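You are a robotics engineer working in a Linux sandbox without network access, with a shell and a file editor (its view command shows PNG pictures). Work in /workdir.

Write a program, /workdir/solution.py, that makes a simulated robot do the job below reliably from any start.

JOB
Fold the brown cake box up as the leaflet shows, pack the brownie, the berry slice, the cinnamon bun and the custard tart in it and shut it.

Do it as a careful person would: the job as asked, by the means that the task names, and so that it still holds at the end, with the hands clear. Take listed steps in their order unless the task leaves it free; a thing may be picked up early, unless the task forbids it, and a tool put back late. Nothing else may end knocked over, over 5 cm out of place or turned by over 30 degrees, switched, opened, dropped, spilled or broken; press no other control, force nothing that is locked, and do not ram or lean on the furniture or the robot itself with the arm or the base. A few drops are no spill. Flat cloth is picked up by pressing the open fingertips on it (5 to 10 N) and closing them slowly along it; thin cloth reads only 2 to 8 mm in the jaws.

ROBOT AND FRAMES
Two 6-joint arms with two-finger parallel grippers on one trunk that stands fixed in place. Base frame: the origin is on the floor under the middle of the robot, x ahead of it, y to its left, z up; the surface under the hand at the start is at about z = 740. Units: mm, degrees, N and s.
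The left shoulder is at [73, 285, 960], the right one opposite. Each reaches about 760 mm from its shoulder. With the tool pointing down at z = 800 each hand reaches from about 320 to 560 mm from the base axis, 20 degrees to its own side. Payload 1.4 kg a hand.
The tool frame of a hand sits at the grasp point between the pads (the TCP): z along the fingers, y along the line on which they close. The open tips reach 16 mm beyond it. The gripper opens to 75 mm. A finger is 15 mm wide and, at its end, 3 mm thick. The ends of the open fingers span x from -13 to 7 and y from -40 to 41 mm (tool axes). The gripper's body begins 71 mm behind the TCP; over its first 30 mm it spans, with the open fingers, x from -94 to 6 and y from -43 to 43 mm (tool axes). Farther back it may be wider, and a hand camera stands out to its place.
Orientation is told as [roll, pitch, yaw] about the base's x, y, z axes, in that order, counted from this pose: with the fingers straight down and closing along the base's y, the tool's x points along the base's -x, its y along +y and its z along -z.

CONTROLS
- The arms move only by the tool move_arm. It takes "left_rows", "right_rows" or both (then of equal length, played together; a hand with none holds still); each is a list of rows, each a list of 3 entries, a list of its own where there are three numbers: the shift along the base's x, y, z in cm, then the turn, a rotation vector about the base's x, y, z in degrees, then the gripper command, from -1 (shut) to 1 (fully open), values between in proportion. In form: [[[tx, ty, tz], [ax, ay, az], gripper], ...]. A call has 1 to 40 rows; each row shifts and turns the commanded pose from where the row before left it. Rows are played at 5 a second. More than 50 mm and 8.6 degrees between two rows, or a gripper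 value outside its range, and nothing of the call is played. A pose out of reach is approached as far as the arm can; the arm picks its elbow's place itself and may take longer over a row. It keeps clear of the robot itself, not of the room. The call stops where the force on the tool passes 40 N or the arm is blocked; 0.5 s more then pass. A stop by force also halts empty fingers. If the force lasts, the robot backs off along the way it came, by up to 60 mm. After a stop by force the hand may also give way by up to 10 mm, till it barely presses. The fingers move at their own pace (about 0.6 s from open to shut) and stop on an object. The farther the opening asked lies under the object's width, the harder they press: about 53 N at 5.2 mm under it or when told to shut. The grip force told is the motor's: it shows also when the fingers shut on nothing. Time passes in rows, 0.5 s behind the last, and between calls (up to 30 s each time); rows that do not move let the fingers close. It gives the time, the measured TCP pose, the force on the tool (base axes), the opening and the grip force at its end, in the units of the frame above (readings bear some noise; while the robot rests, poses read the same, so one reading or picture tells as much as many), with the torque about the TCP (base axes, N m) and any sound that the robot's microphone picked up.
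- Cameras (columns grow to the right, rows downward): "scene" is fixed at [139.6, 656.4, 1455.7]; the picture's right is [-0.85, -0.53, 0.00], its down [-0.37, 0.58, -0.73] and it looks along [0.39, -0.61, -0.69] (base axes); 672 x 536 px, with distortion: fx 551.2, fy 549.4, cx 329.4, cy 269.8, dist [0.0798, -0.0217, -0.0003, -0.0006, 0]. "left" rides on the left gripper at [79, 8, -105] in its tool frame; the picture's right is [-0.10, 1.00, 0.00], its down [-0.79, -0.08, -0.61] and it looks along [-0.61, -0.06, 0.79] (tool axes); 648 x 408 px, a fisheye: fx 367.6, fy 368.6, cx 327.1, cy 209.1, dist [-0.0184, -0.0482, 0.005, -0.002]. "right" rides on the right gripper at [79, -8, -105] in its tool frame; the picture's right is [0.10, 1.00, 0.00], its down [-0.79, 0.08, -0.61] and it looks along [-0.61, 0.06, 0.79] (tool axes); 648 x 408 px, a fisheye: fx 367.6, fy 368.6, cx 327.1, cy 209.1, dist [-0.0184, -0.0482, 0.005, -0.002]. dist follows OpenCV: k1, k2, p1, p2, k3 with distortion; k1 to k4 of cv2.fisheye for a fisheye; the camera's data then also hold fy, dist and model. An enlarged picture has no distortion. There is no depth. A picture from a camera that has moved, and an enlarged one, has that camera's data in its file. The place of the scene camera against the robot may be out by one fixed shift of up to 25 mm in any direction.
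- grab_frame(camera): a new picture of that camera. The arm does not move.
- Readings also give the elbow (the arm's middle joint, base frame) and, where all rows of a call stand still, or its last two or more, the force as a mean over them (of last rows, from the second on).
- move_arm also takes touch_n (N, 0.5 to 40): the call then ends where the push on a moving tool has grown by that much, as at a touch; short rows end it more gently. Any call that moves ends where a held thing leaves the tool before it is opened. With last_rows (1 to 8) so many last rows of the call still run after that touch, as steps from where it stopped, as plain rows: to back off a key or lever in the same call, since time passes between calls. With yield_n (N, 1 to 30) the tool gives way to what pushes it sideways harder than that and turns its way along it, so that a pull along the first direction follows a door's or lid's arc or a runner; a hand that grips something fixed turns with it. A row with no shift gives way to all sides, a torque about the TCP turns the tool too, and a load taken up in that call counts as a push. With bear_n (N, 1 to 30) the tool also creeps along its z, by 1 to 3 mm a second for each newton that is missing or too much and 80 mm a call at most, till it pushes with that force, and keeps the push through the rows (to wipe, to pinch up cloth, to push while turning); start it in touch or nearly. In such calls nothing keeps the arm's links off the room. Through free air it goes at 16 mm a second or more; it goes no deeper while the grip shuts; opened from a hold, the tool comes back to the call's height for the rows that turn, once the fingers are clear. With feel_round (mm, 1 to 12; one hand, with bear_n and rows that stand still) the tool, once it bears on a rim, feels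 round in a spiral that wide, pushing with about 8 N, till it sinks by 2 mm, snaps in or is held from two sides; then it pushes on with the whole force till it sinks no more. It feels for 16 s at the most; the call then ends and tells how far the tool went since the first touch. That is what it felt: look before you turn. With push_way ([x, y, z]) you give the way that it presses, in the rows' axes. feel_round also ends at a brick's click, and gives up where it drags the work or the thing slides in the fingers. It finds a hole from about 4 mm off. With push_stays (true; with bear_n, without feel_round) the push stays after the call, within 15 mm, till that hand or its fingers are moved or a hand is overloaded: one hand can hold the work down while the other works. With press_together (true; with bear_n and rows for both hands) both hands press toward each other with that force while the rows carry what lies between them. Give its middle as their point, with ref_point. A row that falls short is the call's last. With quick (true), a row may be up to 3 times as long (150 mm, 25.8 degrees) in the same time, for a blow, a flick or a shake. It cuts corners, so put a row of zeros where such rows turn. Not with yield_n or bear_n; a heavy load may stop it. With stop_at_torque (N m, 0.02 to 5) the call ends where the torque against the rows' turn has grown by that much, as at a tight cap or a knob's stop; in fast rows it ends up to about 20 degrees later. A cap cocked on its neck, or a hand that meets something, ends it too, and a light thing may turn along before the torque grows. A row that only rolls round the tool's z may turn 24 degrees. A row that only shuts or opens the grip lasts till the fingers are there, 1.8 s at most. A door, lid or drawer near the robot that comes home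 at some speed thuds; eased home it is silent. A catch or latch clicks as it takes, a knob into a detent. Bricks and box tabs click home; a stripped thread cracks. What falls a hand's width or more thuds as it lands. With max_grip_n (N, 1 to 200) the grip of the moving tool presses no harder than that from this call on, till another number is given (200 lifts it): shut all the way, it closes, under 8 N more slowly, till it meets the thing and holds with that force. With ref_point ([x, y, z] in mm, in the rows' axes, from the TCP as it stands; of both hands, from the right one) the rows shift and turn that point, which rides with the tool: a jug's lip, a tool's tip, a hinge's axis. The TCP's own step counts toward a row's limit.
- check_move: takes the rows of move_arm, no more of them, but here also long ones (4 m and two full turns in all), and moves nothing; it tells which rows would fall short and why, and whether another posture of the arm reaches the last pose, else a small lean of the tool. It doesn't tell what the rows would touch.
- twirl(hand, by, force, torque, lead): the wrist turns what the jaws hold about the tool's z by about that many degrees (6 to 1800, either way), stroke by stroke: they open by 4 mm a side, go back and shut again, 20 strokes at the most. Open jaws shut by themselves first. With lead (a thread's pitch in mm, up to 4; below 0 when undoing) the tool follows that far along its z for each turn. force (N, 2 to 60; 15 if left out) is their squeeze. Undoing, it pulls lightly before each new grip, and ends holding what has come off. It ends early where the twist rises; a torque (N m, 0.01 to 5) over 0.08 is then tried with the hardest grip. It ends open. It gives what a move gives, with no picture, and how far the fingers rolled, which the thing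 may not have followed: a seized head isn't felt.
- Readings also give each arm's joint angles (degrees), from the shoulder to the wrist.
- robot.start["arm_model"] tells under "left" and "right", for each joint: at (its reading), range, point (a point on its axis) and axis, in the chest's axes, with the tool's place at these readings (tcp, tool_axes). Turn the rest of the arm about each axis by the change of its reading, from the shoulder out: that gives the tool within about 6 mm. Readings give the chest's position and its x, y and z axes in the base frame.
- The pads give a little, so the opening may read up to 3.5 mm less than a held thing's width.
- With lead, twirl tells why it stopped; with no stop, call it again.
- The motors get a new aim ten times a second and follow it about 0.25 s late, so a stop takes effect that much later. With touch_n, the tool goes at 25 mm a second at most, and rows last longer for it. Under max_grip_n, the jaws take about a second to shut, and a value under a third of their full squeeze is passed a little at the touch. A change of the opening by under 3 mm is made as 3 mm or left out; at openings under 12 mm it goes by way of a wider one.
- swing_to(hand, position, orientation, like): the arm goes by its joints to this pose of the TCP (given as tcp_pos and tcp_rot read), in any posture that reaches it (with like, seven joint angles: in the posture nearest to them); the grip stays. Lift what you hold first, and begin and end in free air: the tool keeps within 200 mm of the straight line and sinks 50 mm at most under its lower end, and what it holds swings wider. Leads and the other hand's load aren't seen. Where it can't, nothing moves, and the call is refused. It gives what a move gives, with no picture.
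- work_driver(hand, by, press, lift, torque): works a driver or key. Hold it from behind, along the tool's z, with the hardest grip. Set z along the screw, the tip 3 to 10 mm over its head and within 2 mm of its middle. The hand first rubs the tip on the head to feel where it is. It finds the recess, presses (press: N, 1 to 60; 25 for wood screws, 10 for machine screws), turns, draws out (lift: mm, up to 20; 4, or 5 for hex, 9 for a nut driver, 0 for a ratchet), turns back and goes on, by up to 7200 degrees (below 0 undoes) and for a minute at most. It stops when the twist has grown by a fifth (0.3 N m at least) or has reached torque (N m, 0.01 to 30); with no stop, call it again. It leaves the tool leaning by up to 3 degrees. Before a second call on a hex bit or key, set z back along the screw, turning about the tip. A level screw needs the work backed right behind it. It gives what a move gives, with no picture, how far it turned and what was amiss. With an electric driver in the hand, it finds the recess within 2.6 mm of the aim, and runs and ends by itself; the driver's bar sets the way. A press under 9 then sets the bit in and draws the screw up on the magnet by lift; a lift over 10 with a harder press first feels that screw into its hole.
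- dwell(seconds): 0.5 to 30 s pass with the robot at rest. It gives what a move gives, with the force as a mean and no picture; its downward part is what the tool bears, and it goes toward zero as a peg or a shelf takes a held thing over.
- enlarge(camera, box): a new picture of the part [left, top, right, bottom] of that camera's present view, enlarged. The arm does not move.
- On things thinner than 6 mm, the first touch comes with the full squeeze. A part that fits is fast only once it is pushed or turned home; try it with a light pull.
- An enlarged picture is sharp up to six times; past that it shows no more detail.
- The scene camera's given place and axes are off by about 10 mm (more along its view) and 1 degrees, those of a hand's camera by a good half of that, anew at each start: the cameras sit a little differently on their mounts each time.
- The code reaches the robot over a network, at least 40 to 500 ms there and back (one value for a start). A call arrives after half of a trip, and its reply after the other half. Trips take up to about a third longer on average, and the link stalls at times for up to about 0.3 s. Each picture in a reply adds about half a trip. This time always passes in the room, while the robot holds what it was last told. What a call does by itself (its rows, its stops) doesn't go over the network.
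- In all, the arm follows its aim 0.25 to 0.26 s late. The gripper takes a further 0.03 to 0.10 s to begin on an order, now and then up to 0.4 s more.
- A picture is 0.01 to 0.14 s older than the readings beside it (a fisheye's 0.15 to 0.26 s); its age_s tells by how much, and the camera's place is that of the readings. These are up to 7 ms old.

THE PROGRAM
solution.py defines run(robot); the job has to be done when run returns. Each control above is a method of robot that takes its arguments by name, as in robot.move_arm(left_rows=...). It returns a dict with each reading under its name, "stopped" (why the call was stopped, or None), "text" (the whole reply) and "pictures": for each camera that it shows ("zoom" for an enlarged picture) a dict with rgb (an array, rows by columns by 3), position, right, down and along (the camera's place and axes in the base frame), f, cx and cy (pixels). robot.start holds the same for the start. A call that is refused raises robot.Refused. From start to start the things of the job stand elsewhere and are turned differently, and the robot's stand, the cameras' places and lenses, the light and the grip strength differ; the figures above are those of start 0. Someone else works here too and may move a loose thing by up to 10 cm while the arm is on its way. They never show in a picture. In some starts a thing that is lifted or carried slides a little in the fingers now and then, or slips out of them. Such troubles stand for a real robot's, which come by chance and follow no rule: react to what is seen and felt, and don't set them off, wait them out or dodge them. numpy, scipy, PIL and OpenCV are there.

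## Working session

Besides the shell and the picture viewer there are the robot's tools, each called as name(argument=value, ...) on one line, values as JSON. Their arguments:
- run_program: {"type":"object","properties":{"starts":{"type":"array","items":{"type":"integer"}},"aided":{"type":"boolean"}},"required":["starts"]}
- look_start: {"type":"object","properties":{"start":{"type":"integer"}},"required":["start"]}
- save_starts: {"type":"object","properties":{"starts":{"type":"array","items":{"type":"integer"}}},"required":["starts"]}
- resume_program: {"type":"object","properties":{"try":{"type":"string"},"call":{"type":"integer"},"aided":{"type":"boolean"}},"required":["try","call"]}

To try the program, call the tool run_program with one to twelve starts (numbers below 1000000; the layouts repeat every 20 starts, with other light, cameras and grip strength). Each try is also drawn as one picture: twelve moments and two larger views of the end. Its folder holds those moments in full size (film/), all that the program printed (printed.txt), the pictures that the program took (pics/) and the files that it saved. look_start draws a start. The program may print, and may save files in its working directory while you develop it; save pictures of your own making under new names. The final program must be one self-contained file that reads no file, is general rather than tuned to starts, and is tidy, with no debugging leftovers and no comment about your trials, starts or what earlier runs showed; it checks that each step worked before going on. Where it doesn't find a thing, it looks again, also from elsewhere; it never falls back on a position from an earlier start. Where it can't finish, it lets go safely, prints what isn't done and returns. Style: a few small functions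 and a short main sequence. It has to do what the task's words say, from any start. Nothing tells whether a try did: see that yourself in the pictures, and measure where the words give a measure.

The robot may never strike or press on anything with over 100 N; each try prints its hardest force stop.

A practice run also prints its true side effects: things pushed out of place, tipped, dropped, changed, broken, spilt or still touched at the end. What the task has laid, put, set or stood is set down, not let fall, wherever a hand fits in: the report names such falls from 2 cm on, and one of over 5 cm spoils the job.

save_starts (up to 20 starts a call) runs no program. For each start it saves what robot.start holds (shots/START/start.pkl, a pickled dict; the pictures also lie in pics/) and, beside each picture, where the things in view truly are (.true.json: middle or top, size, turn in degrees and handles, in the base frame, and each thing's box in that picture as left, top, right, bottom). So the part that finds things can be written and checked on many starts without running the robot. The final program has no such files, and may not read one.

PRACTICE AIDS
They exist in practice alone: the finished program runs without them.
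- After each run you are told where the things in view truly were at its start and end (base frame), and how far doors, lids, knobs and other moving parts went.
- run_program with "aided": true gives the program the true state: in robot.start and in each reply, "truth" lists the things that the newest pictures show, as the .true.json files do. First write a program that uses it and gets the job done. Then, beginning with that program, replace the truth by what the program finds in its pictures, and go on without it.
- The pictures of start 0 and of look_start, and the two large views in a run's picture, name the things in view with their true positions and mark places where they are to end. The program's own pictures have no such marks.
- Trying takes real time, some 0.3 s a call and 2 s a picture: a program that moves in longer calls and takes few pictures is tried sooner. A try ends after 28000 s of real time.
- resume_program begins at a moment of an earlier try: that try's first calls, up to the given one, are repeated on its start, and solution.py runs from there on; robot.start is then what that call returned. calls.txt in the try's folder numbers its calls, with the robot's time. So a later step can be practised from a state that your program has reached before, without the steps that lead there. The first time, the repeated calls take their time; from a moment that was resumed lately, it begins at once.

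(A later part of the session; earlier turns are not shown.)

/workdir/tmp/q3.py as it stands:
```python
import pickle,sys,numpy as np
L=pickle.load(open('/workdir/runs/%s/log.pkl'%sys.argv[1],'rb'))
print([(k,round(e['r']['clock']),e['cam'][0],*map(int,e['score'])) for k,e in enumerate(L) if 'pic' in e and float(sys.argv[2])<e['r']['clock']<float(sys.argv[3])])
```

```bash
cd /workdir && cat d3/core.py d3/rig.py
```

```text
# ---------------------------------------------------------------- planning
# A track is a list of parts, a part a list of (pose, opening); the first part brings the hand to the card.
# A step offers its tracks as tracks(box, angles), each under a key.

ELBOW_ROOM = 35
PARK = {hand: ik(hand, pose([250, 560 * s, 960], rot(Z, 50 * s) @ DOWN)) for hand, s in SIDE.items()}


def tool_pose(tips, way, camera):
    """The tool with the middle of its fingertips at a point, pointing this way, its camera toward that side."""
    z = unit(way)
    x = unit(camera - np.dot(camera, z) * z)
    return pose(np.asarray(tips, float) - 16 * z, np.column_stack([x, np.cross(z, x), z]))


def back(T, by):
    return T @ pose(-by * Z)


def above(T, by):
    return pose(by * Z) @ T


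def at_height(T, z):
    return above(T, z - T[2, 3])


def cards(box, angles, but=()):
    """The panels that stand off the table, as solids."""
    return [SHAPES[name][0] @ inv(box @ T) for name, T in folded(angles).items() if name not in but and apply(T, SHAPES[name][1])[:, 2].max() > 9]


def likely_cards(belief, box):
    """The card as solids, with the flaps that are not known at several angles."""
    spreads = {crease: belief.spread(crease)[0] for crease in belief.unsure() if belief.spread(crease)[0] > 9}
    return [solid for k in ((-1.6, 0, 1.6) if spreads else (0,))
            for solid in cards(box, {crease: angle + k * spreads.get(crease, 0) for crease, angle in belief.angles().items()})]


def other_arm(rig, hand):
    """Balls on the other arm, where it holds something or else where it is parked."""
    hand = OTHER[hand]
    return balls(hand, rig.joints(hand) if hand in rig.busy else PARK[hand], rig.width(hand))


def spare(rig, b, card):
    """The room round an arm's balls, in mm; a mm from the card counts as 3."""
    palm = b[:-11][b[:-11, 3] > 12]
    return min(clearance(b[:-3], BODY + rig.leaflet + rig.food), 3 * clearance(b, card), gap(palm, b[-3:]), (palm[:, 2] - palm[:, 3]).min() - TABLE + 10)


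def choices(rig, hand, tracks, moving=(), box=None):
    """(room, key, balls on the arm's way) for each track that the hand could take; a degree left to a joint counts as 3 mm."""
    box, angles = rig.belief.box() if box is None else box, rig.belief.angles()
    whole, still = likely_cards(rig.belief, box), cards(box, angles, moving)
    for key, track in tracks(box, angles):
        stops = [(T, width, still if i else whole) for i, part in enumerate(track) for T, width in part[:-1:max(1, len(part) // 4)] + part[-1:]]
        joints = [rig.belief.joints(hand, T) for T, _, _ in stops]
        least = min(min(3 * margin(q), 2 * (q[2] - 30)) for q in joints)
        if least > 0:
            way = [balls(hand, q, width, T) for q, (T, width, _) in zip(joints, stops)]
            yield min(least, *(spare(rig, b, stop[2]) for b, stop in zip(way, stops))), key, np.vstack(way)


def first_best(plans, enough):
    """Of plans that begin with their room, the first with enough, or else that with the most."""
    best = (-np.inf, None, None)
    for plan in plans:
        best = max(best, plan, key=lambda plan: plan[0])
        if best[0] >= enough:
            break
    return best


def roomiest(options, arm, enough=30):
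    return first_best(((min(least, gap(way, arm) - ELBOW_ROOM), key, way) for least, key, way in options), enough)


def roomiest_pair(lefts, rights, enough=25):
    """(room, the left hand's key, the right one's) for two hands that work at once."""
    lefts, rights = (sorted(options, key=lambda option: -min(option[0], enough)) for options in (lefts, rights))
    best = (-np.inf, None, None)
    for left, right in product(lefts, rights):
        if min(left[0], right[0], enough) > best[0]:
            best = max(best, (min(left[0], right[0], gap(left[2], right[2]) - ELBOW_ROOM), left[1], right[1]), key=lambda plan: plan[0])
    return best


def standing_room(rig, box, angles):
    """The room that the box would have on the table at this place."""
    P = apply(box, edge_points(folded(angles), slice(None, None, 3))[0])
    walls = apply(box, [[-87, -45, 0], [-87, 45, 0], [0, 91, 0]])[:, 0].min() - rig.table_edge
    return min(clearance(np.c_[P, np.zeros(len(P))], BODY + rig.leaflet + rig.food), walls + 25)


def best_place(rig, usual, work, enough=25, turn=8):
    """A place for the box near the usual (x, y, yaw), with room for it and, by work(box), for the hands."""
    offsets = np.array(list(product(range(-3, 4), range(-3, 4), range(-3, 4) if turn else [0])))
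    best, now, angles = (-np.inf, None), rig.belief.box(), rig.belief.angles()
    for offset in offsets[np.argsort((offsets**2).sum(1), kind='stable')]:
        x, y, yaw = usual + offset * [20, 25, turn]
        box = pose([x, y, now[2, 3]], rot(Z, yaw))
        least = min(standing_room(rig, B, angles) + more for B, more in zip(between(now, box, 3)[1:], (15, 0)))
        if least > best[0]:
            best = max(best, (min(least, work(box)), box), key=lambda b: b[0])
        if best[0] > enough - 1.5 * (offset**2).sum():
            break
    print('  place room %.0f' % best[0], untwist(best[1])[[0, 1, 5]])  # DEBUG
    return needs_room(best)[0]


# ---------------------------------------------------------------- moving

def follow(rig, hand, part, force=None, **options):
    if not rig.play({hand: [(rig.aim(hand, T, force), width) for T, width in part]}, **options):
        raise Trouble(f'the {hand} hand ran into something')


def joint_path(corners):
    """Joint angles a row apart, from the first of these to the last."""
    return [q for a, b in zip(corners, corners[1:]) if np.abs(b - a).max() > 0.01
            for q in np.linspace(a, b, int(np.abs((b - a) / [4.5, 4.5, 5, 7, 7, 7]).max()) + 2)[1:]]


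def travel(rig, hand, goal, width):
    """Swings the arm to these joint angles, raised as far as it takes to clear what is in the way."""
    start, card, arm = rig.joints(hand), likely_cards(rig.belief, rig.belief.box()), balls(OTHER[hand], rig.joints(OTHER[hand]), 75)

    def raised(first, second, bend):
        up = np.array([0, -1, bend, 1 - bend, 0, 0])
        return joint_path([start, *np.clip([start + first * up, goal + second * up], LOW + 3, HIGH - 3), goal])

    def cost(path):
        return sum(max(0, 70 - min(spare(rig, b, card), gap(b, arm) - ELBOW_ROOM))**2 for b in (balls(hand, q, 75) for q in path)) + 300 * len(path)

    if np.abs(goal - start).max() > 1:
        path = min((raised(a, b, bend) for a in (0, 12, 28) for b in (0, 12, 28) for bend in (0, 0.6)), key=cost)
        rig.play({hand: [(fk(hand, q), width) for q in path]}, step=48, turn=8.4, max_grip_n=200)
        rig.command[hand] = rig.reading(hand)
        if np.abs(rig.joints(hand) - goal).max() > 12:
            raise Trouble(f'the {hand} arm did not get through')


def park(rig, hand):
    if hand not in rig.busy and np.abs(rig.joints(hand) - PARK[hand]).max() > 6:
        travel(rig, hand, PARK[hand], 75)


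def choose(rig, hand, tracks, moving=()):
    return needs_room(roomiest(choices(rig, hand, tracks, moving), other_arm(rig, hand)))[0]


def needs_room(plan):
    if len(plan) != 2: said('  room %.0f' % plan[0], *[p for p in plan[1:] if isinstance(p, tuple)])  # DEBUG
    if plan[0] < -10:
        raise Trouble('there is no room to work')
    return plan[1:]


def go_to(rig, hand, tracks, key):
    park(rig, OTHER[hand])
    start, width = dict(tracks(rig.belief.box(), rig.belief.angles()))[key][0][0]
    travel(rig, hand, rig.joints_for(hand, start), width)


def approach(rig, hand, tracks, key):
    """Goes to the start of a track and looks there. Gives the track as the box is then seen."""
    belief, before = rig.belief, rig.belief.box()
    go_to(rig, hand, tracks, key)
    if not rig.look(hand):
        raise Trouble(f'the {hand} hand does not see the box')
    if np.linalg.norm(untwist(inv(before) @ belief.box()) * [1, 1, 1, 0, 0, 2]) > 35:
        raise Trouble('the box has been moved')
    return dict(tracks(belief.box(), belief.angles()))[key]


def press(rig, hand, T, force, at=TIP, deepest=15):
    """Builds up this push, a mostly downward one, at that point of the tool, over the pose T and not far under it."""
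    for _ in range(8):
        pressed, height = -rig.push(hand)[2], (rig.tool(hand) - T)[2, 3]
        if pressed > -force[2] - 4 or height < -deepest:
            break
        rig.go(hand, above(T, height), force=force * min(1, (pressed + 10) / -force[2]), at=at, step=8)


def withdraw(rig, hand):
    """Eases off, opens the hand and draws it back and up, or else up and away from the trunk."""
    T, opening = rig.reading(hand), min(75, rig.width(hand) + 27)
    if np.abs(rig.joints(hand) - PARK[hand]).max() > 6:
        way = [(T, rig.opening[hand]), *[(T, opening)] * 3, (above(back(T, 50), 35), opening)]
        if not rig.play({hand: way}, step=15, max_grip_n=200):
            rig.play({hand: [(pose([15, 0, 80]) @ T, opening)]}, step=15)
    rig.busy.discard(hand)


def let_go(rig):
    for hand in SIDE:
        withdraw(rig, hand)
        rig.belief.loosen(hand, ARM_ERRORS / 4)


def between(A, B, count):
    """Poses from A to B, both lying flat."""
    turn = untwist(B @ inv(A))[5]
    return [pose(A[:3, 3] + f * (B - A)[:3, 3], rot(Z, f * turn) @ A[:3, :3]) for f in np.linspace(0, 1, count)]


class Stance:
    """A hand's way of working at a crease. In the crease's frame x points outward, away from the floor of the box.
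    The fingers close along x, the camera lies toward c * y, and the hand leans toward the camera.
    Pad 1 is the outer one, pad -1 the inner one, 0 their middle."""

    def __init__(self, rig, hand, box, crease, offset, c, lean):
        _, at, axis, _ = PANELS[crease]
        self.rig, self.hand, self.crease, self.c, self.lean = rig, hand, crease, c, lean
        self.frame = box @ pose(np.array([*at, 0]) + offset * np.abs(axis), np.column_stack([np.cross(Z, axis), -axis, Z]))

    def corner(self, pad, width):
        return np.array([np.interp(self.lean, [-5, 5], [-5, 6.5]), self.c * pad * width / 2, 16])

    def pose(self, x, z, width=0, tilt=0, pad=-1):
        """The tool's pose with that pad's tip at (x, z), the hand tilted inward."""
        R = rot(Y, -tilt) @ rot(X, -self.c * self.lean) @ np.column_stack([self.c * Y, self.c * X, -Z])
        return self.frame @ pose([x, 0, z] - R @ self.corner(pad, width), R)

    def part(self, keys):
        return [(self.pose(*key), key[2]) for key in keys]

    def stop(self, x, z, width=0, tilt=0, pad=-1, force=(0, 0), opening=None):
        aim = self.rig.aim(self.hand, self.pose(x, z, width, tilt, pad), self.frame[:3, [0, 2]] @ force, self.corner(pad, width))
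        return aim, width if opening is None else opening

    def go(self, *stops, **options):
        if not self.rig.play({self.hand: stops}, **options):
            raise Trouble(f'the {self.hand} hand ran into something')

    def width(self):
        return self.rig.width(self.hand)

    def tip(self, pad=-1, more=0):
        return apply(inv(self.frame) @ self.rig.tool(self.hand), self.corner(pad, self.width() + more))[[0, 2]]

    def tilt(self):
        return np.degrees(np.arcsin(self.c * self.rig.tool(self.hand)[2, 1]))

    def push(self):
        return self.rig.push(self.hand) @ self.frame[:3, [0, 2]]


def stances(rig, hand, crease, offsets, leans, parts):
    """The tracks that these parts, lists of (x, z, width, tilt), give in each stance."""
    def tracks(box, angles):
        for key in ((offset, c, lean) for lean in leans for offset in offsets for c in (-1, 1)):
            yield key, [Stance(rig, hand, box, crease, *key).part(keys) for keys in parts]
    return tracks


# ---------------------------------------------------------------- the robot

TIP = np.array([0, 0, 16.0])


class Trouble(Exception):
    """A step did not work."""


class Rig:
    """The robot, moved by where its hands truly are."""

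    def __init__(self, robot):
        self.robot, self.last, self.belief = robot, robot.start, Belief()
        self.command = {hand: self.reading(hand) for hand in SIDE}
        self.opening = {hand: 75.0 for hand in SIDE}
        self.told = {hand: inv(self.reading(hand)) @ camera_pose(robot.start['pictures'][hand]) for hand in SIDE}
        self.mount, self.looked_from = {}, dict(self.command)
        self.leaflet, self.food, self.cakes, self.table_edge, self.slate, self.view = [], [], {}, 0, None, None
        self.busy, self.clicks, self.grip_key, self.grasp = set(), 0, None, None

    def reading(self, hand):
        return pose(self.last[hand + '_tcp_pos'], Rotation.from_euler('xyz', self.last[hand + '_tcp_rot'], degrees=True).as_matrix() @ DOWN)

    def joints(self, hand):
        return np.delete(np.array(self.last[hand + '_joint angles'], float), 2)

    def width(self, hand):
        return min(75.0, self.last[hand + '_width'])

    def tool(self, hand):
        """Where the tool truly is."""
        return self.reading(hand) @ twist(self.belief.error(hand, self.joints(hand)) @ self.belief.mean)

    def joints_for(self, hand, T):
        q = self.belief.joints(hand, T)
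        if not np.isnan(q[0]):
            q = ik(hand, T @ inv(twist(self.belief.error(hand, q) @ self.belief.mean)))
        if np.isnan(q[0]):
            raise Trouble(f'the {hand} hand cannot reach {T[:3, 3].round()}')
        return in_range(q)

    def aim(self, hand, T, force=None, at=TIP):
        """The pose to command so that the soft arm comes to T, pushing with that force at that point of the tool."""
        q = self.joints_for(hand, T)
        return fk(hand, q if force is None else in_range(q + torques(hand, q, force, at) / STIFFNESS))

    def steps(self, hand, way, step, turn):
        """Divides a list of (commanded pose, opening) into rows' worth."""
        steps, last = [], self.command[hand]
        for T, opening in way:
            shift, spin = T[:3, 3] - last[:3, 3], untwist(T @ inv(last))[3:]
            n = int(max(np.linalg.norm(shift) / step, np.linalg.norm(spin) / turn)) + 1
            steps += [(pose(last[:3, 3] + shift * i / n, twist(np.r_[0, 0, 0, spin * i / n])[:3, :3] @ last[:3, :3]), opening) for i in range(1, n + 1)]
            last = T
        return steps

    def row(self, hand, T, opening):
        shift, spin = T[:3, 3] - self.command[hand][:3, 3], untwist(T @ inv(self.command[hand]))[3:]
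        self.command[hand], self.opening[hand] = T, opening
        return [(shift / 10).tolist(), spin.tolist(), float(np.clip(opening / 37.5 - 1, -1, 1))]

    def play(self, ways, step=40, turn=8, wait=0, **options):
        """Moves one hand or both along their ways; false if they did not get to the end."""
        while ways:
            steps = {hand: self.steps(hand, way, step, turn) for hand, way in ways.items()}
            count = max(map(len, steps.values())) + wait
            steps = {hand: s + s[-1:] * (count - len(s)) for hand, s in steps.items()}
            self.last = self.robot.move_arm(**{hand + '_rows': [self.row(hand, *s) for s in steps[hand][:40]] for hand in steps}, **options)
            note(self, ways)  # DEBUG
            text, played = self.last['text'], 40
            self.clicks += text.count('click')
            if short := re.search(r'out of reach\D*(\d+)', text):
                self.command.update({hand: self.reading(hand) if f'{hand} hand out of' in text else s[int(short[1]) - 1][0] for hand, s in steps.items()})
                return False
            if self.last['stopped']:
                holding = {hand: [(self.command[hand], self.opening[hand])] for hand in self.busy - set(ways)}
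                self.command = {hand: self.reading(hand) for hand in SIDE}
                if 'left the tool' not in text or not self.play(holding, step=15):
                    return False
                played = int(re.search(r'stopped in row (\d+)', text)[1]) - 1
            ways, wait = {hand: s[played:] for hand, s in steps.items() if s[played:]}, 0
        return True

    def go(self, hand, T, opening=None, force=None, at=TIP, **options):
        return self.play({hand: [(self.aim(hand, T, force, at), self.opening[hand] if opening is None else opening)]}, **options)

    def grip(self, hand, opening, **options):
        return self.play({hand: [(self.command[hand], opening)]}, **options)

    def settle(self, hand, T, within=0.8):
        """Takes up what the joints' friction leaves of a move through free air."""
        for _ in range(4):
            if np.linalg.norm(apply(self.tool(hand), TIP) - apply(T, TIP)) < within:
                break
            q = ik(hand, self.command[hand]) + self.joints_for(hand, T) - ik(hand, self.reading(hand))
            if np.isnan(q[0]) or not self.play({hand: [(fk(hand, in_range(q)), self.opening[hand])]}):
                break

    def push(self, hand):
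        return -np.array(self.last[hand + '_ft_force'])

    def picture(self, hand):
        """A new picture, and the function that gives its camera's true pose from the belief's mean."""
        self.last = {**self.last, **self.robot.grab_frame(camera=hand)}
        pic, other = prepare(self.last['pictures'][hand]), OTHER[hand]
        if hand not in self.mount:
            self.mount[hand] = camera_in_hand(pic, self.told[hand], self.width(hand))
        read, error = camera_pose(pic) @ inv(self.told[hand]), self.belief.error(hand, self.joints(hand))
        keep = 0.9 * np.exp(-np.linalg.norm(untwist(inv(self.looked_from[hand]) @ read) / [150, 150, 150, 40, 40, 40]))
        self.belief.loosen((hand, 'slack'), SLACK * np.sqrt(1 - keep**2), keep)
        self.looked_from[hand] = read

        def camera(mean):
            return read @ twist(error @ mean) @ self.mount[hand]

        body = np.vstack([balls(other, self.joints(other), self.width(other)), CHEST])
        body[:, :3] = apply(inv(camera(self.belief.mean)), body[:, :3])
        hide_robot(pic, self.mount[hand], self.width(hand), body)
        return pic, camera

    def look(self, hand, shifted=3.0, spans=(0, 130)):
        """Brings the belief up to date with a picture of the box, which may have shifted. False if it is not found."""
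        pic, camera = self.picture(hand)
        self.belief.loosen('box', np.array([1, 1, 0, 0, 0, 0.4]) * shifted)
        for crease in ('back', 'lid') * int(self.belief.angles()['lid'] > 15):
            self.belief.loosen(crease, np.sqrt(np.maximum(0, 9 - self.belief.spread(crease)**2)))
        for span in spans:
            belief = deepcopy(self.belief)
            found = belief.update(pic, camera, span)
            noted(self, hand, pic, camera, belief, span)  # DEBUG
            if found:
                self.belief.mean, self.belief.cov = belief.mean, belief.cov
                break
        self.view = pic, camera(self.belief.mean)
        return found
```

```bash
cd /workdir && cat d3/tr.sh; head -c 5000 runs/089_start91/trace.txt; echo; cat tmp/q2.py
```

```text
#!/bin/bash
# tr.sh RUN from-pattern
sed -n "/$2/,\$p" /workdir/runs/$1/trace.txt | cut -c1-${3:-130} | tr '\n' '~' | sed 's/~    */ → /g' | tr '~' '\n'
== mark a call 0 0s T[282 141 741 -10.0 ]
edge 140.0 slate [ 278.2 -219.    89. ] 1 (np.True_, np.True_, np.True_, np.False_, np.True_) B[285 138 739.9 -9.7 ]
  place room 11 [355. 240.  -8.]
  place room 11 [355.  240.   -9.7]
  room 54 (90, 0)
     
  room 35 (0, -1, 10)
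  bite -0: (-2.4) (-2.5 -22N) (-2.5) (-2.6 -24N) 28 40 46
     side+=22/19 
  bite 17: 45 58 64
     side+=30/31 
  bite 30: 56 69 75 75 75 75 75
     side+=43/42 
  bite 42: 71 86 99 109 116 120 120 118
     side+=70/69 
  place room 18 [415. 215.   0.]
  place room 14 [395.  215.   -7.1]
  room 31 (180, 20)
  ! 241 ['stopped in row 1: the force at 42 N']
Another try to crease the right side wall: the left hand ran into something.
  v109 left 23/152 B[377 219 738.9 -11.7 side+=70] T[331 228 742 -8.0 side+=69]
     
  place room 18 [415. 215.   0.]
  place room 13 [395.  215.   -7.4]
  ! 263 ['stopped in row 1: the force at 42 N']
Another try to crease the right side wall: the left hand ran into something.
  v121 left 22/149 B[379 219 738.9 -12.1 ] T[331 228 742 -8.0 ]
     
  place room 18 [415. 215.   0.]
  place room 14 [395.  240.   -7.7]
  ! 286 ['stopped in row 1: the force at 44 N']
Another try to crease the right side wall: the left hand ran into something.
  v134 left 23/146 B[379 227 738.9 -12.1 ] T[332 230 742 -8.0 ]
     
  place room 18 [415. 215.   0.]
  place room 14 [395.  240.   -7.7]
  ! 311 ['stopped in row 1: the force at 42 N']
Another try to crease the right side wall: the left hand ran into something.
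  v148 left 23/147 B[381 227 738.9 -12.1 ] T[333 232 742 -8.0 ]
     
  place room 18 [415. 215.   0.]
  place room 14 [395.  240.   -7.9]
  ! 335 ['stopped in row 1: the force at 42 N']
Another try to crease the right side wall: the left hand ran into something.
  v161 left 21/145 B[380 231 738.9 -12.2 ] T[334 235 742 -8.0 ]
     
CRASH Trouble('could not crease the right side wall') [('raise_sides', 1283), ('until', 1093)] T[334 235 742 -8.0 ]

import pickle,sys,numpy as np
L=pickle.load(open('/workdir/runs/%s/log.pkl'%sys.argv[1],'rb')); h=sys.argv[4] if len(sys.argv)>4 else 'left'
for k,e in enumerate(L):
    r=e['r']
    if float(sys.argv[2])<r['clock']<float(sys.argv[3]) and e.get('cmd'): print(k,r['clock'],np.round(r[h+'_tcp_pos']).astype(int),e['cmd'][h][:3,3].round().astype(int),np.round(r[h+'_ft_force']).astype(int),r[h+'_width'],(r['stopped'] or '')[:150])
```

```bash
cd /workdir && python3 tmp/q2.py 089_start91 205 265 left; python3 tmp/q3.py 089_start91 200 265; cat d3/survey.py d3/belief.py
```

```text
89 206.1 [396 224 757] [352 234 727] [ 3  0 13] 31.0 
90 207.8 [395 225 756] [350 234 725] [ 2  0 11] 27.6 
91 209.6 [395 224 756] [351 234 728] [ 2  1 12] 25.7 
92 211.1 [394 225 754] [350 234 727] [ 3 -1 10] 22.6 
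93 215.6 [434 221 839] [432 220 839] [-1  0  0] 74.9 
94 222.1 [356 333 970] [353 332 970] [-1  0  0] 74.9 
96 227.7 [328 252 864] [329 253 865] [ 2 -1  0] 60.0 
98 230.6 [331 250 763] [330 250 760] [-1  0  0] 60.0 
99 231.9 [324 251 760] [321 251 759] [-1  0  0] 60.0 
100 233.0 [322 252 758] [321 251 757] [-1  0  1] 60.0 
101 234.2 [322 252 758] [320 251 754] [-2  0 11] 60.0 
102 235.4 [321 252 757] [316 252 752] [-2  1 20] 60.0 
103 237.1 [324 251 757] [347 245 756] [-9  4 25] 60.0 
104 238.3 [325 251 757] [355 244 756] [-10   4  29] 60.0 
105 239.7 [325 251 756] [363 242 756] [-10   6  36] 60.0 
106 240.9 [323 252 758] [372 240 755] [ 0  0 13] 60.0 stopped in row 1 (left hand): the force on the tool passed its limit at 42 N (the readings are from after the stop); the commanded pose is now the mea
107 244.0 [315 252 839] [314 251 842] [ 0  0 -1] 74.9 
108 247.8 [409 319 969] [406 320 971] [-2  0 -1] 74.9 
111 253.7 [330 251 864] [330 250 865] [ 2 -2  0] 60.0 
113 256.5 [328 247 760] [330 248 761] [-1  0  1] 60.0 
114 257.8 [325 248 758] [320 249 756] [-1  0  2] 60.0 
115 258.9 [325 248 757] [319 250 754] [-3  1 15] 60.0 
116 260.5 [327 248 757] [347 244 756] [-8  2 29] 60.0 
117 261.5 [327 248 756] [355 243 756] [-12   3  35] 60.0 
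118 263.0 [327 248 757] [363 242 754] [-1  0 14] 60.0 stopped in row 1 (left hand): the force on the tool passed its limit at 42 N (the readings are from after the stop); the commanded pose is now the mea
[(95, 222, 'l', 132, 138), (97, 228, 'l', 115, 116), (109, 248, 'l', 23, 152), (110, 248, 'l', 134, 146), (112, 254, 'l', 116, 117)]


# ---------------------------------------------------------------- the table

CELL = 3.0
GRID = np.stack(np.meshgrid(np.arange(100, 860, CELL), np.arange(-520, 640, CELL), [TABLE + 4], indexing='ij'), -1)[:, :, 0]


def top_view(views, grid):
    """The colours at a grid of points, each from the nearest camera that shows it, as shares of the table's colour; else NaN."""
    colours, nearest = np.full(grid.shape, np.nan), np.full(grid.shape[:2], np.inf)
    for pic, camera in views:
        P = apply(inv(camera), grid)
        far, uv = np.linalg.norm(P, axis=2), project(pic, P)
        seen = (sample(np.pad(pic['clear'], 1).astype(np.float32), uv + 1) > 0.99) & (P[..., 2] > 0.6 * far)
        rgb = sample(pic['colour'], uv) + 5
        plain = rgb[seen & (np.ptp(rgb, axis=2) < 0.2 * rgb.mean(2)) & (far < 1.3 * far[seen].min(initial=999) + 20)]
        if len(plain) > 200:
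            use = seen & (far < nearest)
            colours[use], nearest[use] = rgb[use] / np.median(plain[plain[:, 1] >= np.percentile(plain[:, 1], 35)], axis=0), far[use]
    return colours


def frame_round(points):
    """The frame and the half sizes of the smallest rectangle round points on the table."""
    middle, size, turn = cv2.minAreaRect(points[:, :2].astype(np.float32))
    return pose([*middle, TABLE], rot(Z, turn)), np.array(size) / 2


def leaflet_in(P):
    """The leaflet as a solid: it leans back from the straight edge that it shows to the robot."""
    ways = [rot(Z, a) @ X for a in range(-50, 51)]
    way = max(ways, key=lambda way: np.sum(P @ way < np.percentile(P @ way, 1) + 15))
    frame = pose(TABLE * Z + (np.percentile(P @ way, 1) - 5) * way, np.column_stack([way, np.cross(Z, way), Z]))
    x, y, _ = apply(inv(frame), P).T
    return block([0, y[x < 30].min() - 15, -50], [150, y[x < 30].max() + 15, 290], frame @ pose(R=rot(Y, 15)))


def table_edge_in(light, bare, start):
    """The x, toward the robot from start, where the brightness first changes all along y."""
    change = cv2.dilate(np.nan_to_num(np.abs(light[2:] - light[:-2])), np.ones((5, 1), np.uint8))
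    counted, x = (bare & grown(np.isfinite(light), -2))[1:-1], GRID[1:-1, 0, 0]
    share = ((change > 0.07) & counted).sum(1) / (counted.sum(1) + 40)
    return x[(x < start) & (share > 0.5)].max(initial=GRID[0, 0, 0]) - 5


def furnish(rig, views):
    """Finds the leaflet, the slate and the table's edge in pictures of the table."""
    colours, box = top_view(views, GRID), rig.belief.box()
    light, warmth = np.log(colours.mean(2)), np.log(colours[..., 0] / colours[..., 2])
    local = np.dstack([apply(inv(box), GRID)[..., :2], np.ones(light.shape + (2,))])
    blank = np.any([(local @ planes.T).max(2) < 12 for planes, _, _ in SHAPES.values()], axis=0)
    vivid, dark = grown((np.ptp(colours, axis=2) > 0.3 * colours.max(2)) & ~blank, -2), (light < -0.45) & ~blank
    slates = [p for p in patches(grown(grown(dark | grown(vivid, 3), -4), 4)) if 1500 < p.sum() < 7000 and (p & dark).sum() > 0.3 * p.sum()]
    if not slates:
        raise Trouble('the slate is not found')
    slate = max(slates, key=lambda p: (p & vivid).sum())
    rig.slate, half = frame_round(GRID[slate])
    rig.food = [block([*-half, 0], [*half, 9], rig.slate), block([*(12 - half), 0], [*(half - 12), 35], rig.slate)]
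    paper = grown(grown((light + 4 * warmth > 0.22) & ~blank & ~grown(slate, 5) & (GRID[..., 0] > box[0, 3]), -5), 5)
    paper = max(patches(paper), key=lambda p: (p & vivid).sum(), default=paper)
    if paper.sum() > 500:
        rig.leaflet = [leaflet_in(GRID[paper])]
    rig.table_edge = table_edge_in(light, ~blank & ~grown(slate, 3), box[0, 3] - 40)
    return colours, slate, paper  # DEBUG


def table_views(rig):
    """Goes over the table with the hand cameras; gives each picture with its camera's pose, and whether it showed the box."""
    for hand, x, y, turn in (('left', 370, 260, -90), ('left', 370, 450, -90), ('left', 370, 80, -90), ('right', 370, -80, -75), ('right', 400, -280, 0)):
        if hand not in rig.busy:
            park(rig, OTHER[hand])
            travel(rig, hand, ik(hand, pose([x, y, TABLE + 225], rot(Z, turn) @ DOWN)), 75)
            found = rig.look(hand, shifted=0, spans=(0, 130) if rig.belief.spread('box')[0] < 50 else (250,))
            yield rig.view, found


def survey(rig):
    rig.look('left', spans=(250,))
    views, found = zip(*table_views(rig))
    if not any(found):
        raise Trouble('the box is not found')
    furnish(rig, views)
    print('edge', rig.table_edge, 'slate', untwist(rig.slate)[[0, 1, 5]], len(rig.leaflet), found, bstr(rig.belief))  # DEBUG


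def view_tracks(middle, bearing, box, angles):
    """Looks down past the fingertips at a point of the box; from higher up, the hand has to slant away from its shoulder."""
    at = apply(box, [0, middle, 0])
    axis = np.cross(unit([at[0] - 60, at[1] - 300, 0]), Z)
    for (height, slant), turn in product(((215, 0), (185, 0), (250, 0), (250, 10), (250, 16)), (0, 20, -20, 40, -40)):
        way = box[:3, :3] @ rot(Z, bearing + turn) @ X
        yield (turn, height, slant), [[(hinge(at, axis, slant) @ tool_pose(at + height * (Z - 0.49 * way), -Z, -way), 75)]]


def glance(rig, tracks, enough, shifted):
    """Looks at the box with the left hand's camera from the end of one of these tracks. False if it is not seen."""
    room, key, _ = roomiest(choices(rig, 'left', tracks), other_arm(rig, 'left'), enough)
    with suppress(Trouble):
        if room > 0:
            go_to(rig, 'left', tracks, key)
            return rig.look('left', shifted)
    return False


def inspect(rig):
    """Looks down on the box, from one side after another, till its place and its creases are known."""
    belief, seen = rig.belief, False
    on_lid = set(belief.unsure()) & set(family('back')) or belief.angles()['lid'] > 15
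    for view in ((130, 0), (130, 50), (100, -50)) if on_lid else ((0, -90), (0, 0), (0, 70)):
        seen = glance(rig, partial(view_tracks, *view), 55 if on_lid else 30, 0 if seen else 10) or seen
        for crease, angle in belief.angles().items():
            belief.loosen(crease, 8 * (angle > 10 and not seen))
        if seen and not belief.unsure():
            break
    if not seen:
        belief.loosen('box', [60, 60, 0, 0, 0, 15])
        if not any(found for _, found in table_views(rig)):
            raise Trouble('the box is lost')
    compare(belief)  # DEBUG


def past(rig, crease, angle):
    """The test that a crease is known to be folded this far, but for some slack."""
    return lambda slack=0: rig.belief.angles()[crease] > angle - slack and rig.belief.spread(crease)[0] < 5 + slack


def until(rig, task, done, step, tries=5):
    """Tries a step, and looks at the box after each try, till it is done. After the last few tries a little less will do."""
    for attempt in range(tries + 1):
        if done(2 * max(0, attempt + 4 - tries)):
            return
        if attempt == tries:
            raise Trouble(f'could not {task}')
        try:
            step(attempt)
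        except Trouble as trouble:
            print(f'Another try to {task}: {trouble}.')
            let_go(rig)
        with suppress(Trouble):
            inspect(rig)


# ---------------------------------------------------------------- what is known

CREASES = [name for name in PANELS if name != 'floor' and name[0] != 'tab']
ARM_ERRORS = np.array([1, 1, 1, 2, 2, 2, 5, 5, 3])  # of the six joints and of the shoulder's place
SLACK = np.array([1.3, 1.3, 1.3, 0.3, 0.3, 0.3])
TABLE = 740.0


class Belief:
    """One Gaussian over the errors of the arms, the box's place and its crease angles."""

    def __init__(self):
        spreads = {'box': [150, 150, 4, 0.2, 0.2, 30], **{name: [0.05] for name in CREASES}}
        for hand in SIDE:
            spreads[hand], spreads[hand, 'slack'] = ARM_ERRORS, SLACK
        ends = np.cumsum([len(s) for s in spreads.values()])
        self.at = {name: np.arange(end - len(s), end) for (name, s), end in zip(spreads.items(), ends)}
        self.mean, self.cov = np.zeros(ends[-1]), np.diag(np.concatenate(list(spreads.values()))**2)
        self.mean[self.at['box'][:3]] = 380, 120, TABLE

    def box(self, m=None):
        return twist((self.mean if m is None else m)[self.at['box']])

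    def angles(self, m=None):
        return {name: (self.mean if m is None else m)[self.at[name][0]] for name in CREASES}

    def spread(self, name):
        return np.sqrt(np.diag(self.cov)[self.at[name]])

    def unsure(self):
        return [name for name in CREASES if self.spread(name)[0] > 5]

    def error(self, hand, q):
        """The matrix that gives, from the mean, how far the tool truly lies from its reading at these joint angles."""
        T, points, axes = chain(hand, q)
        A = np.zeros((6, len(self.mean)))
        shift = np.vstack([np.radians(np.cross(axes, T[:3, 3] - points)), np.eye(3)])
        A[:, self.at[hand]] = np.hstack([shift @ T[:3, :3], np.vstack([axes, np.zeros((3, 3))]) @ T[:3, :3]]).T
        A[:, self.at[hand, 'slack']] = np.eye(6)
        return A

    def joints(self, hand, T):
        """About the joint readings at which the tool truly has this pose."""
        error = self.mean[self.at[hand]]
        return ik(hand, pose(-error[6:]) @ T) - error[:6]

    def loosen(self, name, spread, keep=1.0):
        i = self.at[name]
        self.mean[i] *= keep
        self.cov[i] *= keep
        self.cov[:, i] *= keep
        self.cov[i, i] += np.square(spread)

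    def expect(self, crease, angle, spread):
        self.loosen(crease, spread, keep=0)
        self.mean[self.at[crease]] = angle

    def expect_all(self, guesses):
        for crease, guess in guesses.items():
            self.expect(crease, *guess)

    def places(self, m, camera):
        T = inv(camera(m)) @ self.box(m)
        return {name: T @ place for name, place in folded(self.angles(m)).items()}

    def fit(self, pic, camera, start, reaches, skip=()):
        """Fits the box's edges to a picture; camera(mean) is its pose. Gives mean, covariance, and the edges matched and sought."""
        x, H = start - self.mean, inv(self.cov)
        for reach in reaches:
            i, goal, n, sought = find_edges(pic, self.places(self.mean + x, camera), reach, skip)

            def residuals(x):
                return ((project(pic, edge_points(self.places(self.mean + x, camera), i)[0]) - goal) * n).sum(1)

            if len(i) < 10:
                return self.mean, self.cov, i[:0], sought
            x, H = solve(residuals, x, inv(self.cov), rounds=1, soft=max(reach / 5, 0.7))
        return self.mean + x, inv(H), i[np.abs(residuals(x)) < 1.2], sought

    def search(self, pic, camera, span):
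        """The mean with the box shifted and turned to where its outline best parts brown from not brown."""
        places, view = self.places(self.mean, camera), inv(camera(self.mean))
        P, ways = edge_points(places, slice(None, None, 9))
        P = np.vstack([P + s * unit(np.cross(ways, P)) for s in (-11, 11)])
        card = np.isfinite(cast(places, unit(P))[0])
        P, weight = apply(inv(places['floor']), P), np.where(card, 1 / card.sum(), -0.7 / (~card).sum())
        tint = pic['brown'] / (pic['grey'] + 10)
        score = np.where(pic['clear'], np.where((tint > BROWN) & (tint < 0.9), 1, -1), 0).astype(np.float32)
        score = np.pad(cv2.GaussianBlur(score, (0, 0), 3), 1)
        shifts = np.stack(np.meshgrid(*[np.arange(-span, span + 1, 10.0)] * 2, [0]), -1).reshape(-1, 3)
        best = (-np.inf, None)
        for turn in range(-48, 49, 4):
            m = self.mean.copy()
            m[self.at['box'][5]] += turn
            fits = sample(score, project(pic, apply(view, apply(self.box(m), P) + shifts[:, None])) + 1) @ weight
            m[self.at['box'][:3]] += shifts[fits.argmax()]
            best = max(best, (fits.max(), m), key=lambda b: b[0])
        return best[1]

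    def scan(self, pic, camera, mean, creases, middles, reaches):
        """The mean with these creases at the angles, so far about those middles, that best explain what is brown and how it is shaded."""
        at = [self.at[crease][0] for crease in creases]
        counts = np.minimum(2 * (reaches // 5) + 3, 2 * (350**(1 / len(at)) // 2) + 1)
        tried = np.array(list(product(*[np.linspace(-r, r, int(n)) for r, n in zip(reaches, counts)]))) + middles
        means = np.tile(mean, (len(tried), 1))
        means[:, at] = tried
        options, moving = [self.places(m, camera) for m in means], owned_by(families(creases))
        uv = np.vstack([project(pic, edge_points(places, moving)[0][::3]) for places in options])
        swept = cv2.fillConvexPoly(np.zeros(pic['grey'].shape, np.uint8), cv2.convexHull(uv.astype(np.int32)), 1)
        rows, cols = np.nonzero(grown(swept, 4) & pic['clear'])
        if len(rows) < 200:
            return mean
        rows, cols = np.random.default_rng(0).permutation(np.c_[rows, cols])[:2500].T
        sight, light = rays(pic, np.c_[cols, rows]), np.log(pic['grey'][rows, cols] + 10)
        brown = pic['brown'][rows, cols] > BROWN * (pic['grey'][rows, cols] + 10)
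        costs = 2 * ((tried - self.mean[at])**2 / self.cov[at, at]).sum(1)
        for i, places in enumerate(options):
            far, face = cast(places, sight)
            card = np.isfinite(far)
            shades = [light[card & brown & (face == f)] for f in np.unique(face[card & brown])]
            costs[i] += (card != brown).sum() + sum(np.minimum(np.abs(s - np.median(s)), 0.4).sum() * 2 for s in shades)
        return means[costs.argmin()]

    def update(self, pic, camera, span):
        """Takes in a picture, in which the box may lie that far from where it is expected. False if the box is not found."""
        self.loosen('box', np.array([1, 1, 0, 0, 0, 0.2]) * span)
        unsure, start = self.unsure(), self.search(pic, camera, span) if span else self.mean
        mean, cov, matched, sought = self.fit(pic, camera, start, (40, 25, 12, 6, 3) if self.spread('box')[0] > 5 else (20, 12, 6, 3), families(unsure))
        if unsure:
            before = {crease: (self.angles()[crease], self.spread(crease)[0]) for crease in unsure}
            for wall in dict.fromkeys(map(wall_of, unsure)):
                group = [crease for crease in unsure if wall_of(crease) == wall]
                middles, spreads = np.transpose([before[crease] for crease in group])
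                mean = self.scan(pic, camera, mean, group, middles, 2 * spreads)
                for crease in group * (len(group) > 2):
                    mean = self.scan(pic, camera, mean, [crease], self.angles(mean)[crease], np.array([before[crease][1]]))
            for crease in unsure:
                self.expect(crease, self.angles(mean)[crease], 5)
            mean, cov, matched, sought = self.fit(pic, camera, mean, (12, 7, 4, 3))
        self.mean, self.cov = mean, cov
        for crease in unsure:
            edges = owned_by([member for member in family(crease) if member == crease or member not in unsure])
            if edges[matched].sum() < max(7, 0.45 * edges[sought].sum()):
                self.expect(crease, *before[crease])
        known = ~owned_by(families(self.unsure()))
        self.score = known[matched].sum(), known[sought].sum()  # DEBUG
        return known[matched].sum() > max(25, 0.5 * known[sought].sum())
```

```bash
cd /workdir && for s in 66 71 75; do echo "#### $s"; d3/tr.sh 089_start$s "mark c" 150 | head -40; done
```

```text
#### 66
== mark c call 362 858s T[406 241 742 -8.0 ear--=87 ear+-=86 side-=68 ear-+=86 ear++=90]
  place room 3 [350. 245.  13.]
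  room 46 (30, 1, -35, 1) → front=17/16 
  room 2 (35, 25, 1) (15, -1, 28)
  66/6/5 89/6/5 91/23/12 91/57/12 91/81/10 90/96/14 90/98/40 90/97/60
Another try to fold the front wall: spoilt on purpose. → front=59/52 rim=23/56 inner=55/32 
  room 2 (50, 0, 1) (32, -1, 28)
  52/56/32 52/56/32 54/56/32 60/64/36 62/24/93 71/7/113 78/6/113 78/6/114
  closed w49.6 77 8 114 90 89.6
  rim [ 38. -86.  40.] w0.0/44 F [ 1.  2. -1.] T[360 226 741 13.0 rim=22 inner=69 front=41 side-=89]
  rim [  7. -85.  39.] w0.0/44 F [ 2.  2. -1.] T[360 226 741 13.0 ]
  rim [ 38. -88.  40.] w0.0/44 F [ 2.  2. -1.] T[360 225 741 13.0 ] → front=39/41 rim=65/23 inner=84/68 ?inner 
  41/23/68 44/23/68 51/23/68 50/24/68 59/8/94 58/21/96 61/24/97 61/24/97
  closed w52.4 58 28 93 91 90.6
  rim [ 44. -86.  41.] w51.7/55 F [-0.  0. -1.] T[380 230 746 13.0 tilt3 rim=19 inner=94 front=65]
  rim [  8. -79.  43.] w51.9/55 F [-9.  3. -5.] T[357 218 745 10.0 tilt2 rim=7 inner=90 front=81 ear--=90 ear+-=89 side-=92]
  rim [ 47. -86.  41.] w51.7/54 F [1. 1. 0.] T[385 226 742 10.0 tilt1 rim=11 front=75 ear--=87 side-=84] → front=49/52 rim=32/16 inner=53/69 
  room -2 (50, 25, 1) (15, -1, 28)
  52/16/69 52/16/69 54/16/69 59/17/69 64/11/88 63/16/98 64/22/99 63/22/98
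  closed w49.0 62 22 99 91 91.0
  rim [ 23. -84.  40.] w48.7/56 F [ 3.  3. -2.] T[400 230 745 9.0 tilt3 inner=100 front=71 side-=91]
  rim [-14. -79.  40.] w48.9/56 F [-9.  1. -0.] T[374 220 743 6.0 tilt1 rim=0 front=80 ear--=89]
  rim [ 27. -84.  39.] w48.7/55 F [ 4. -0. -0.] T[400 231 742 9.0 rim=7 front=72 side-=88] → rim=67/9 inner=90/69 
  place room 8 [350. 245.  13.]
  room 55 (0, 1, 25, -1) → rim=70/9 inner=89/69 
  room 1 (50, 25, 1) (0, -1, 28)
  v726 left 47/107 B[364 242 736.9 12.5 front=48 rim=69 inner=89 side-=71 ear--=87 ear-+=85 side+=87 ear+-=86 ear++=91] T[366 240 741 12.0 rim=9 inner
  v727 left 33/293 B[535 -20 737.0 36.2 ] T[366 240 741 12.0 ]
Another try to fold the front wall: the left hand does not see the box.
  ! 1485 ['left hand out of reach: row 10 (row 10: joint 6 at its end (1 is at the shoulder); short by 5.0 mm and 0.0 degrees)'] → rim=72/9 inner=87/69 
  room 3 (35, 25, 1) (15, -1, 28)
  v733 left 60/131 B[365 242 736.9 12.4 rim=72] T[366 240 741 12.0 ]
  v734 left 27/204 B[396 107 736.9 14.0 ] T[366 240 741 12.0 ]
Another try to fold the front wall: the left hand does not see the box. → rim=72/9 inner=86/69 
CRASH Trouble('could not fold the front wall') [('raise_front', 1479), ('until', 1093)] T[366 240 741 12.0 ]
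#### 71
== mark c call 296 652s T[399 223 742 -11.0 ear+-=85 ear--=86 ear++=90 ear-+=91]
  place room 20 [370. 170.  13.]
  room 27 (10, -1, -35, 1) → front=18/17 
  room 21 (50, 25, 1) (0, -1, 15)
  67/6/5 89/6/5 91/22/12 91/57/12 91/84/10 91/98/16 90/98/43 90/97/60
Another try to fold the front wall: spoilt on purpose. → front=29/52 rim=34/57 inner=75/32 
  52/57/32 52/57/32 65/57/32 69/57/32 71/28/79 77/4/110 79/10/111 79/10/111
  closed w9.2 90 65 115 88 91.1
  rim [  6. -80.  39.] w40.3/47 F [-5.  7. -0.] T[373 169 748 12.0 tilt4 front=88 rim=-5 inner=132 ear+-=89 ear--=90 side-=92]
  rim [-26. -83.  38.] w37.4/44 F [-11.  13.  -1.] T[347 155 746 10.0 tilt3 rim=-7 inner=140 side+=90 back=3]
  rim [  6. -83.  37.] w35.7/46 F [-3.  4.  0.] T[371 169 748 12.0 tilt4 inner=142] → front=46/52 rim=43/60 inner=64/85 ear-+=91/86 ear+-=85/90 
  52/19/85 52/19/85 52/19/85 58/19/85 70/10/105 76/-1/121 80/2/121 80/2/122
  closed w8.8 90 60 119 90 90.6
  rim [  6. -85.  62.] w0.0/37 F [-1. -1. -5.] T[378 159 741 11.0 front=49 rim=24 inner=96 ear+-=85 ear--=88 back=1 ear-+=86]
  rim [-26. -82.  60.] w0.0/37 F [  0.  -1. -11.] T[378 160 741 11.0 ear+-=88]
  rim [  5. -87.  60.] w0.0/37 F [ 1. -1. -6.] T[378 160 741 11.0 ] → front=42/47 rim=42/20 inner=66/85 ear-+=91/86 
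  47/20/85 47/20/85 50/20/85 58/20/85 68/5/104 76/0/114 76/7/114 76/8/114
  closed w8.8 90 60 119 89 91.1
  rim [  7. -85.  58.] w0.0/38 F [ 1.  0. -6.] T[380 159 741 11.0 ]
  rim [-23. -83.  59.] w0.0/38 F [ 1. -0. -9.] T[380 159 741 11.0 front=46 inner=99]
  rim [  5. -88.  58.] w0.0/38 F [ 1. -1. -5.] T[381 159 741 11.0 front=40] → rim=45/20 inner=59/85 ear-+=91/86 
  41/20/85 42/20/85 51/20/85 59/20/85 69/9/104 75/-0/120 79/3/120 79/3/120
  closed w8.8 90 60 120 89 90.7
  rim [  6. -84.  60.] w0.0/41 F [-1. -1. -6.] T[384 158 741 11.0 front=49]
  rim [-23. -83.  61.] w0.0/39 F [ 1. -1. -5.] T[384 158 741 11.0 ]
  rim [  6. -89.  60.] w0.0/40 F [-0. -2. -6.] T[385 158 741 11.0 front=47] → front=43/47 rim=41/20 inner=66/85 ear-+=90/86 
  47/20/85 47/20/85 46/20/85 59/20/85 70/11/104 76/-2/122 80/2/122 80/2/122
  closed w8.8 90 60 119 89 90.9
  rim [  6. -83.  51.] w41.4/50 F [-2. -2. -5.] T[389 151 750 10.0 tilt5 front=83 rim=-4 inner=130 side-=90 back=5]
  rim [-22. -83.  39.] w8.8/44 F [-10.  12.   4.] T[369 150 747 9.0 tilt3 front=90 rim=59 inner=120 ear+-=90 ear--=90 side-=92]
  rim [  3. -82.  37.] w8.8/45 F [-3.  2.  2.] T[387 161 747 10.0 tilt3 back=2] → front=46/52 rim=45/60 inner=63/85 ear-+=90/75 ear+-=85/90 
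  52/20/85 52/20/85 53/20/85 58/20/85 71/10/103 76/-0/121 80/2/121 80/2/121
  closed w8.8 90 61 118 89 90.7
  rim [  7. -85.  58.] w0.0/37 F [ 0. -0. -5.] T[397 140 741 10.0 front=50 rim=25 inner=96 ear+-=87 ear--=88 ear-+=75]
  rim [-24. -82.  59.] w0.0/36 F [ 1. -1. -5.] T[397 140 741 10.0 ]
  rim [  7. -87.  58.] w0.0/36 F [ 3.  1. -5.] T[397 140 741 10.0 front=47] → front=42/48 rim=45/21 inner=65/85 ear-+=90/75 
CRASH Trouble('could not fold the front wall') [('raise_front', 1479), ('until', 1093)] T[398 140 741 10.0 rim=21 inner=85 side-=72]
#### 75
== mark c call 301 577s T[414 205 742 -12.0 side-=70 ear--=85 ear-+=92 ear+-=84 ear++=84]
  place room 21 [350. 170.  -3.]
  room 54 (30, 1, -35, 1) → front=16/16 ear+-=87/83 
  room 21 (50, 25, 1) (15, -1, 15)
  67/6/5 90/6/5 91/26/12 91/59/12 91/83/10 90/96/17 90/97/42 90/97/60
Another try to fold the front wall: spoilt on purpose. → front=62/52 rim=57/74 inner=15/31 
  51/56/31 51/56/31 52/56/31 44/55/31 39/52/30 63/39/25 64/40/24 67/31/21
  closed w26.2 53 41 31 80 91.4
  rim [ 21. -85.  65.] w0.0/42 F [-0.  1. -5.] T[358 164 741 -2.0 side-=91 ear--=88 front=33 rim=76 inner=42 side+=81]
  rim [ -9. -83.  38.] w0.0/41 F [-1. -2. -1.] T[358 164 741 -2.0 front=37 rim=54 inner=31 side+=87]
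  rim [ 21. -88.  38.] w0.0/42 F [ 2.  2. -1.] T[358 164 741 -2.0 ] → front=41/40 rim=74/52 inner=84/30 ?inner 
  ! 811 ['stopped in row 2: the force at 42 N']
Another try to fold the front wall: the right hand ran into something. → front=28/52 rim=46/56 inner=63/32 
  v485 right 72/171 B[352 191 738.9 -0.2 front=29 rim=45 inner=63 side-=89 ear--=85 ear-+=92 side+=86 ear+-=86 ear++=85] T[359 168 741 -2.0 front=52]
  52/56/32 54/56/32 64/55/32 74/62/37 76/39/80 90/56/71 90/67/83 90/73/92
  closed w9.1 90 71 109 88 91.1
  rim [ 22. -85.  39.] w0.0/42 F [ 1. -0. -0.] T[358 169 741 -1.0 front=90 rim=71 inner=108 ear+-=90]
  rim [ -8. -82.  38.] w0.0/43 F [ 0. -0. -1.] T[358 169 741 -1.0 ]
  rim [ 21. -87.  39.] w0.0/42 F [ 1.  1. -2.] T[358 169 741 -1.0 ] → front=88/90 rim=75/71 inner=84/108 side-=88/88 ear--=85/90 ear+-=86/90 ?inner 
  room 20 (50, 0, 1) (32, -1, 15)
  90/71/108 90/71/108 90/71/108 90/71/108 90/71/108 90/71/108 90/71/108 90/71/108
  closed w9.1 90 75 105 89 90.3
  rim [ 40. -81.  37.] w0.0/43 F [-1. -2. -0.] T[360 168 741 -1.0 rim=75 inner=104]
  rim [  9. -82.  39.] w0.0/42 F [ 0. -1. -1.] T[360 168 741 -1.0 ]
  ! 1056 ['heard: click, click']
  rim [ 39. -87.  60.] w0.0/42 F [-1. -3. -8.] T[360 168 741 -1.0 rim=81 inner=98] → rim=82/81 inner=98/98 ear--=90/90 ear+-=90/90 
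== mark d call 664 1068s T[360 167 742 -1.0 ]
```

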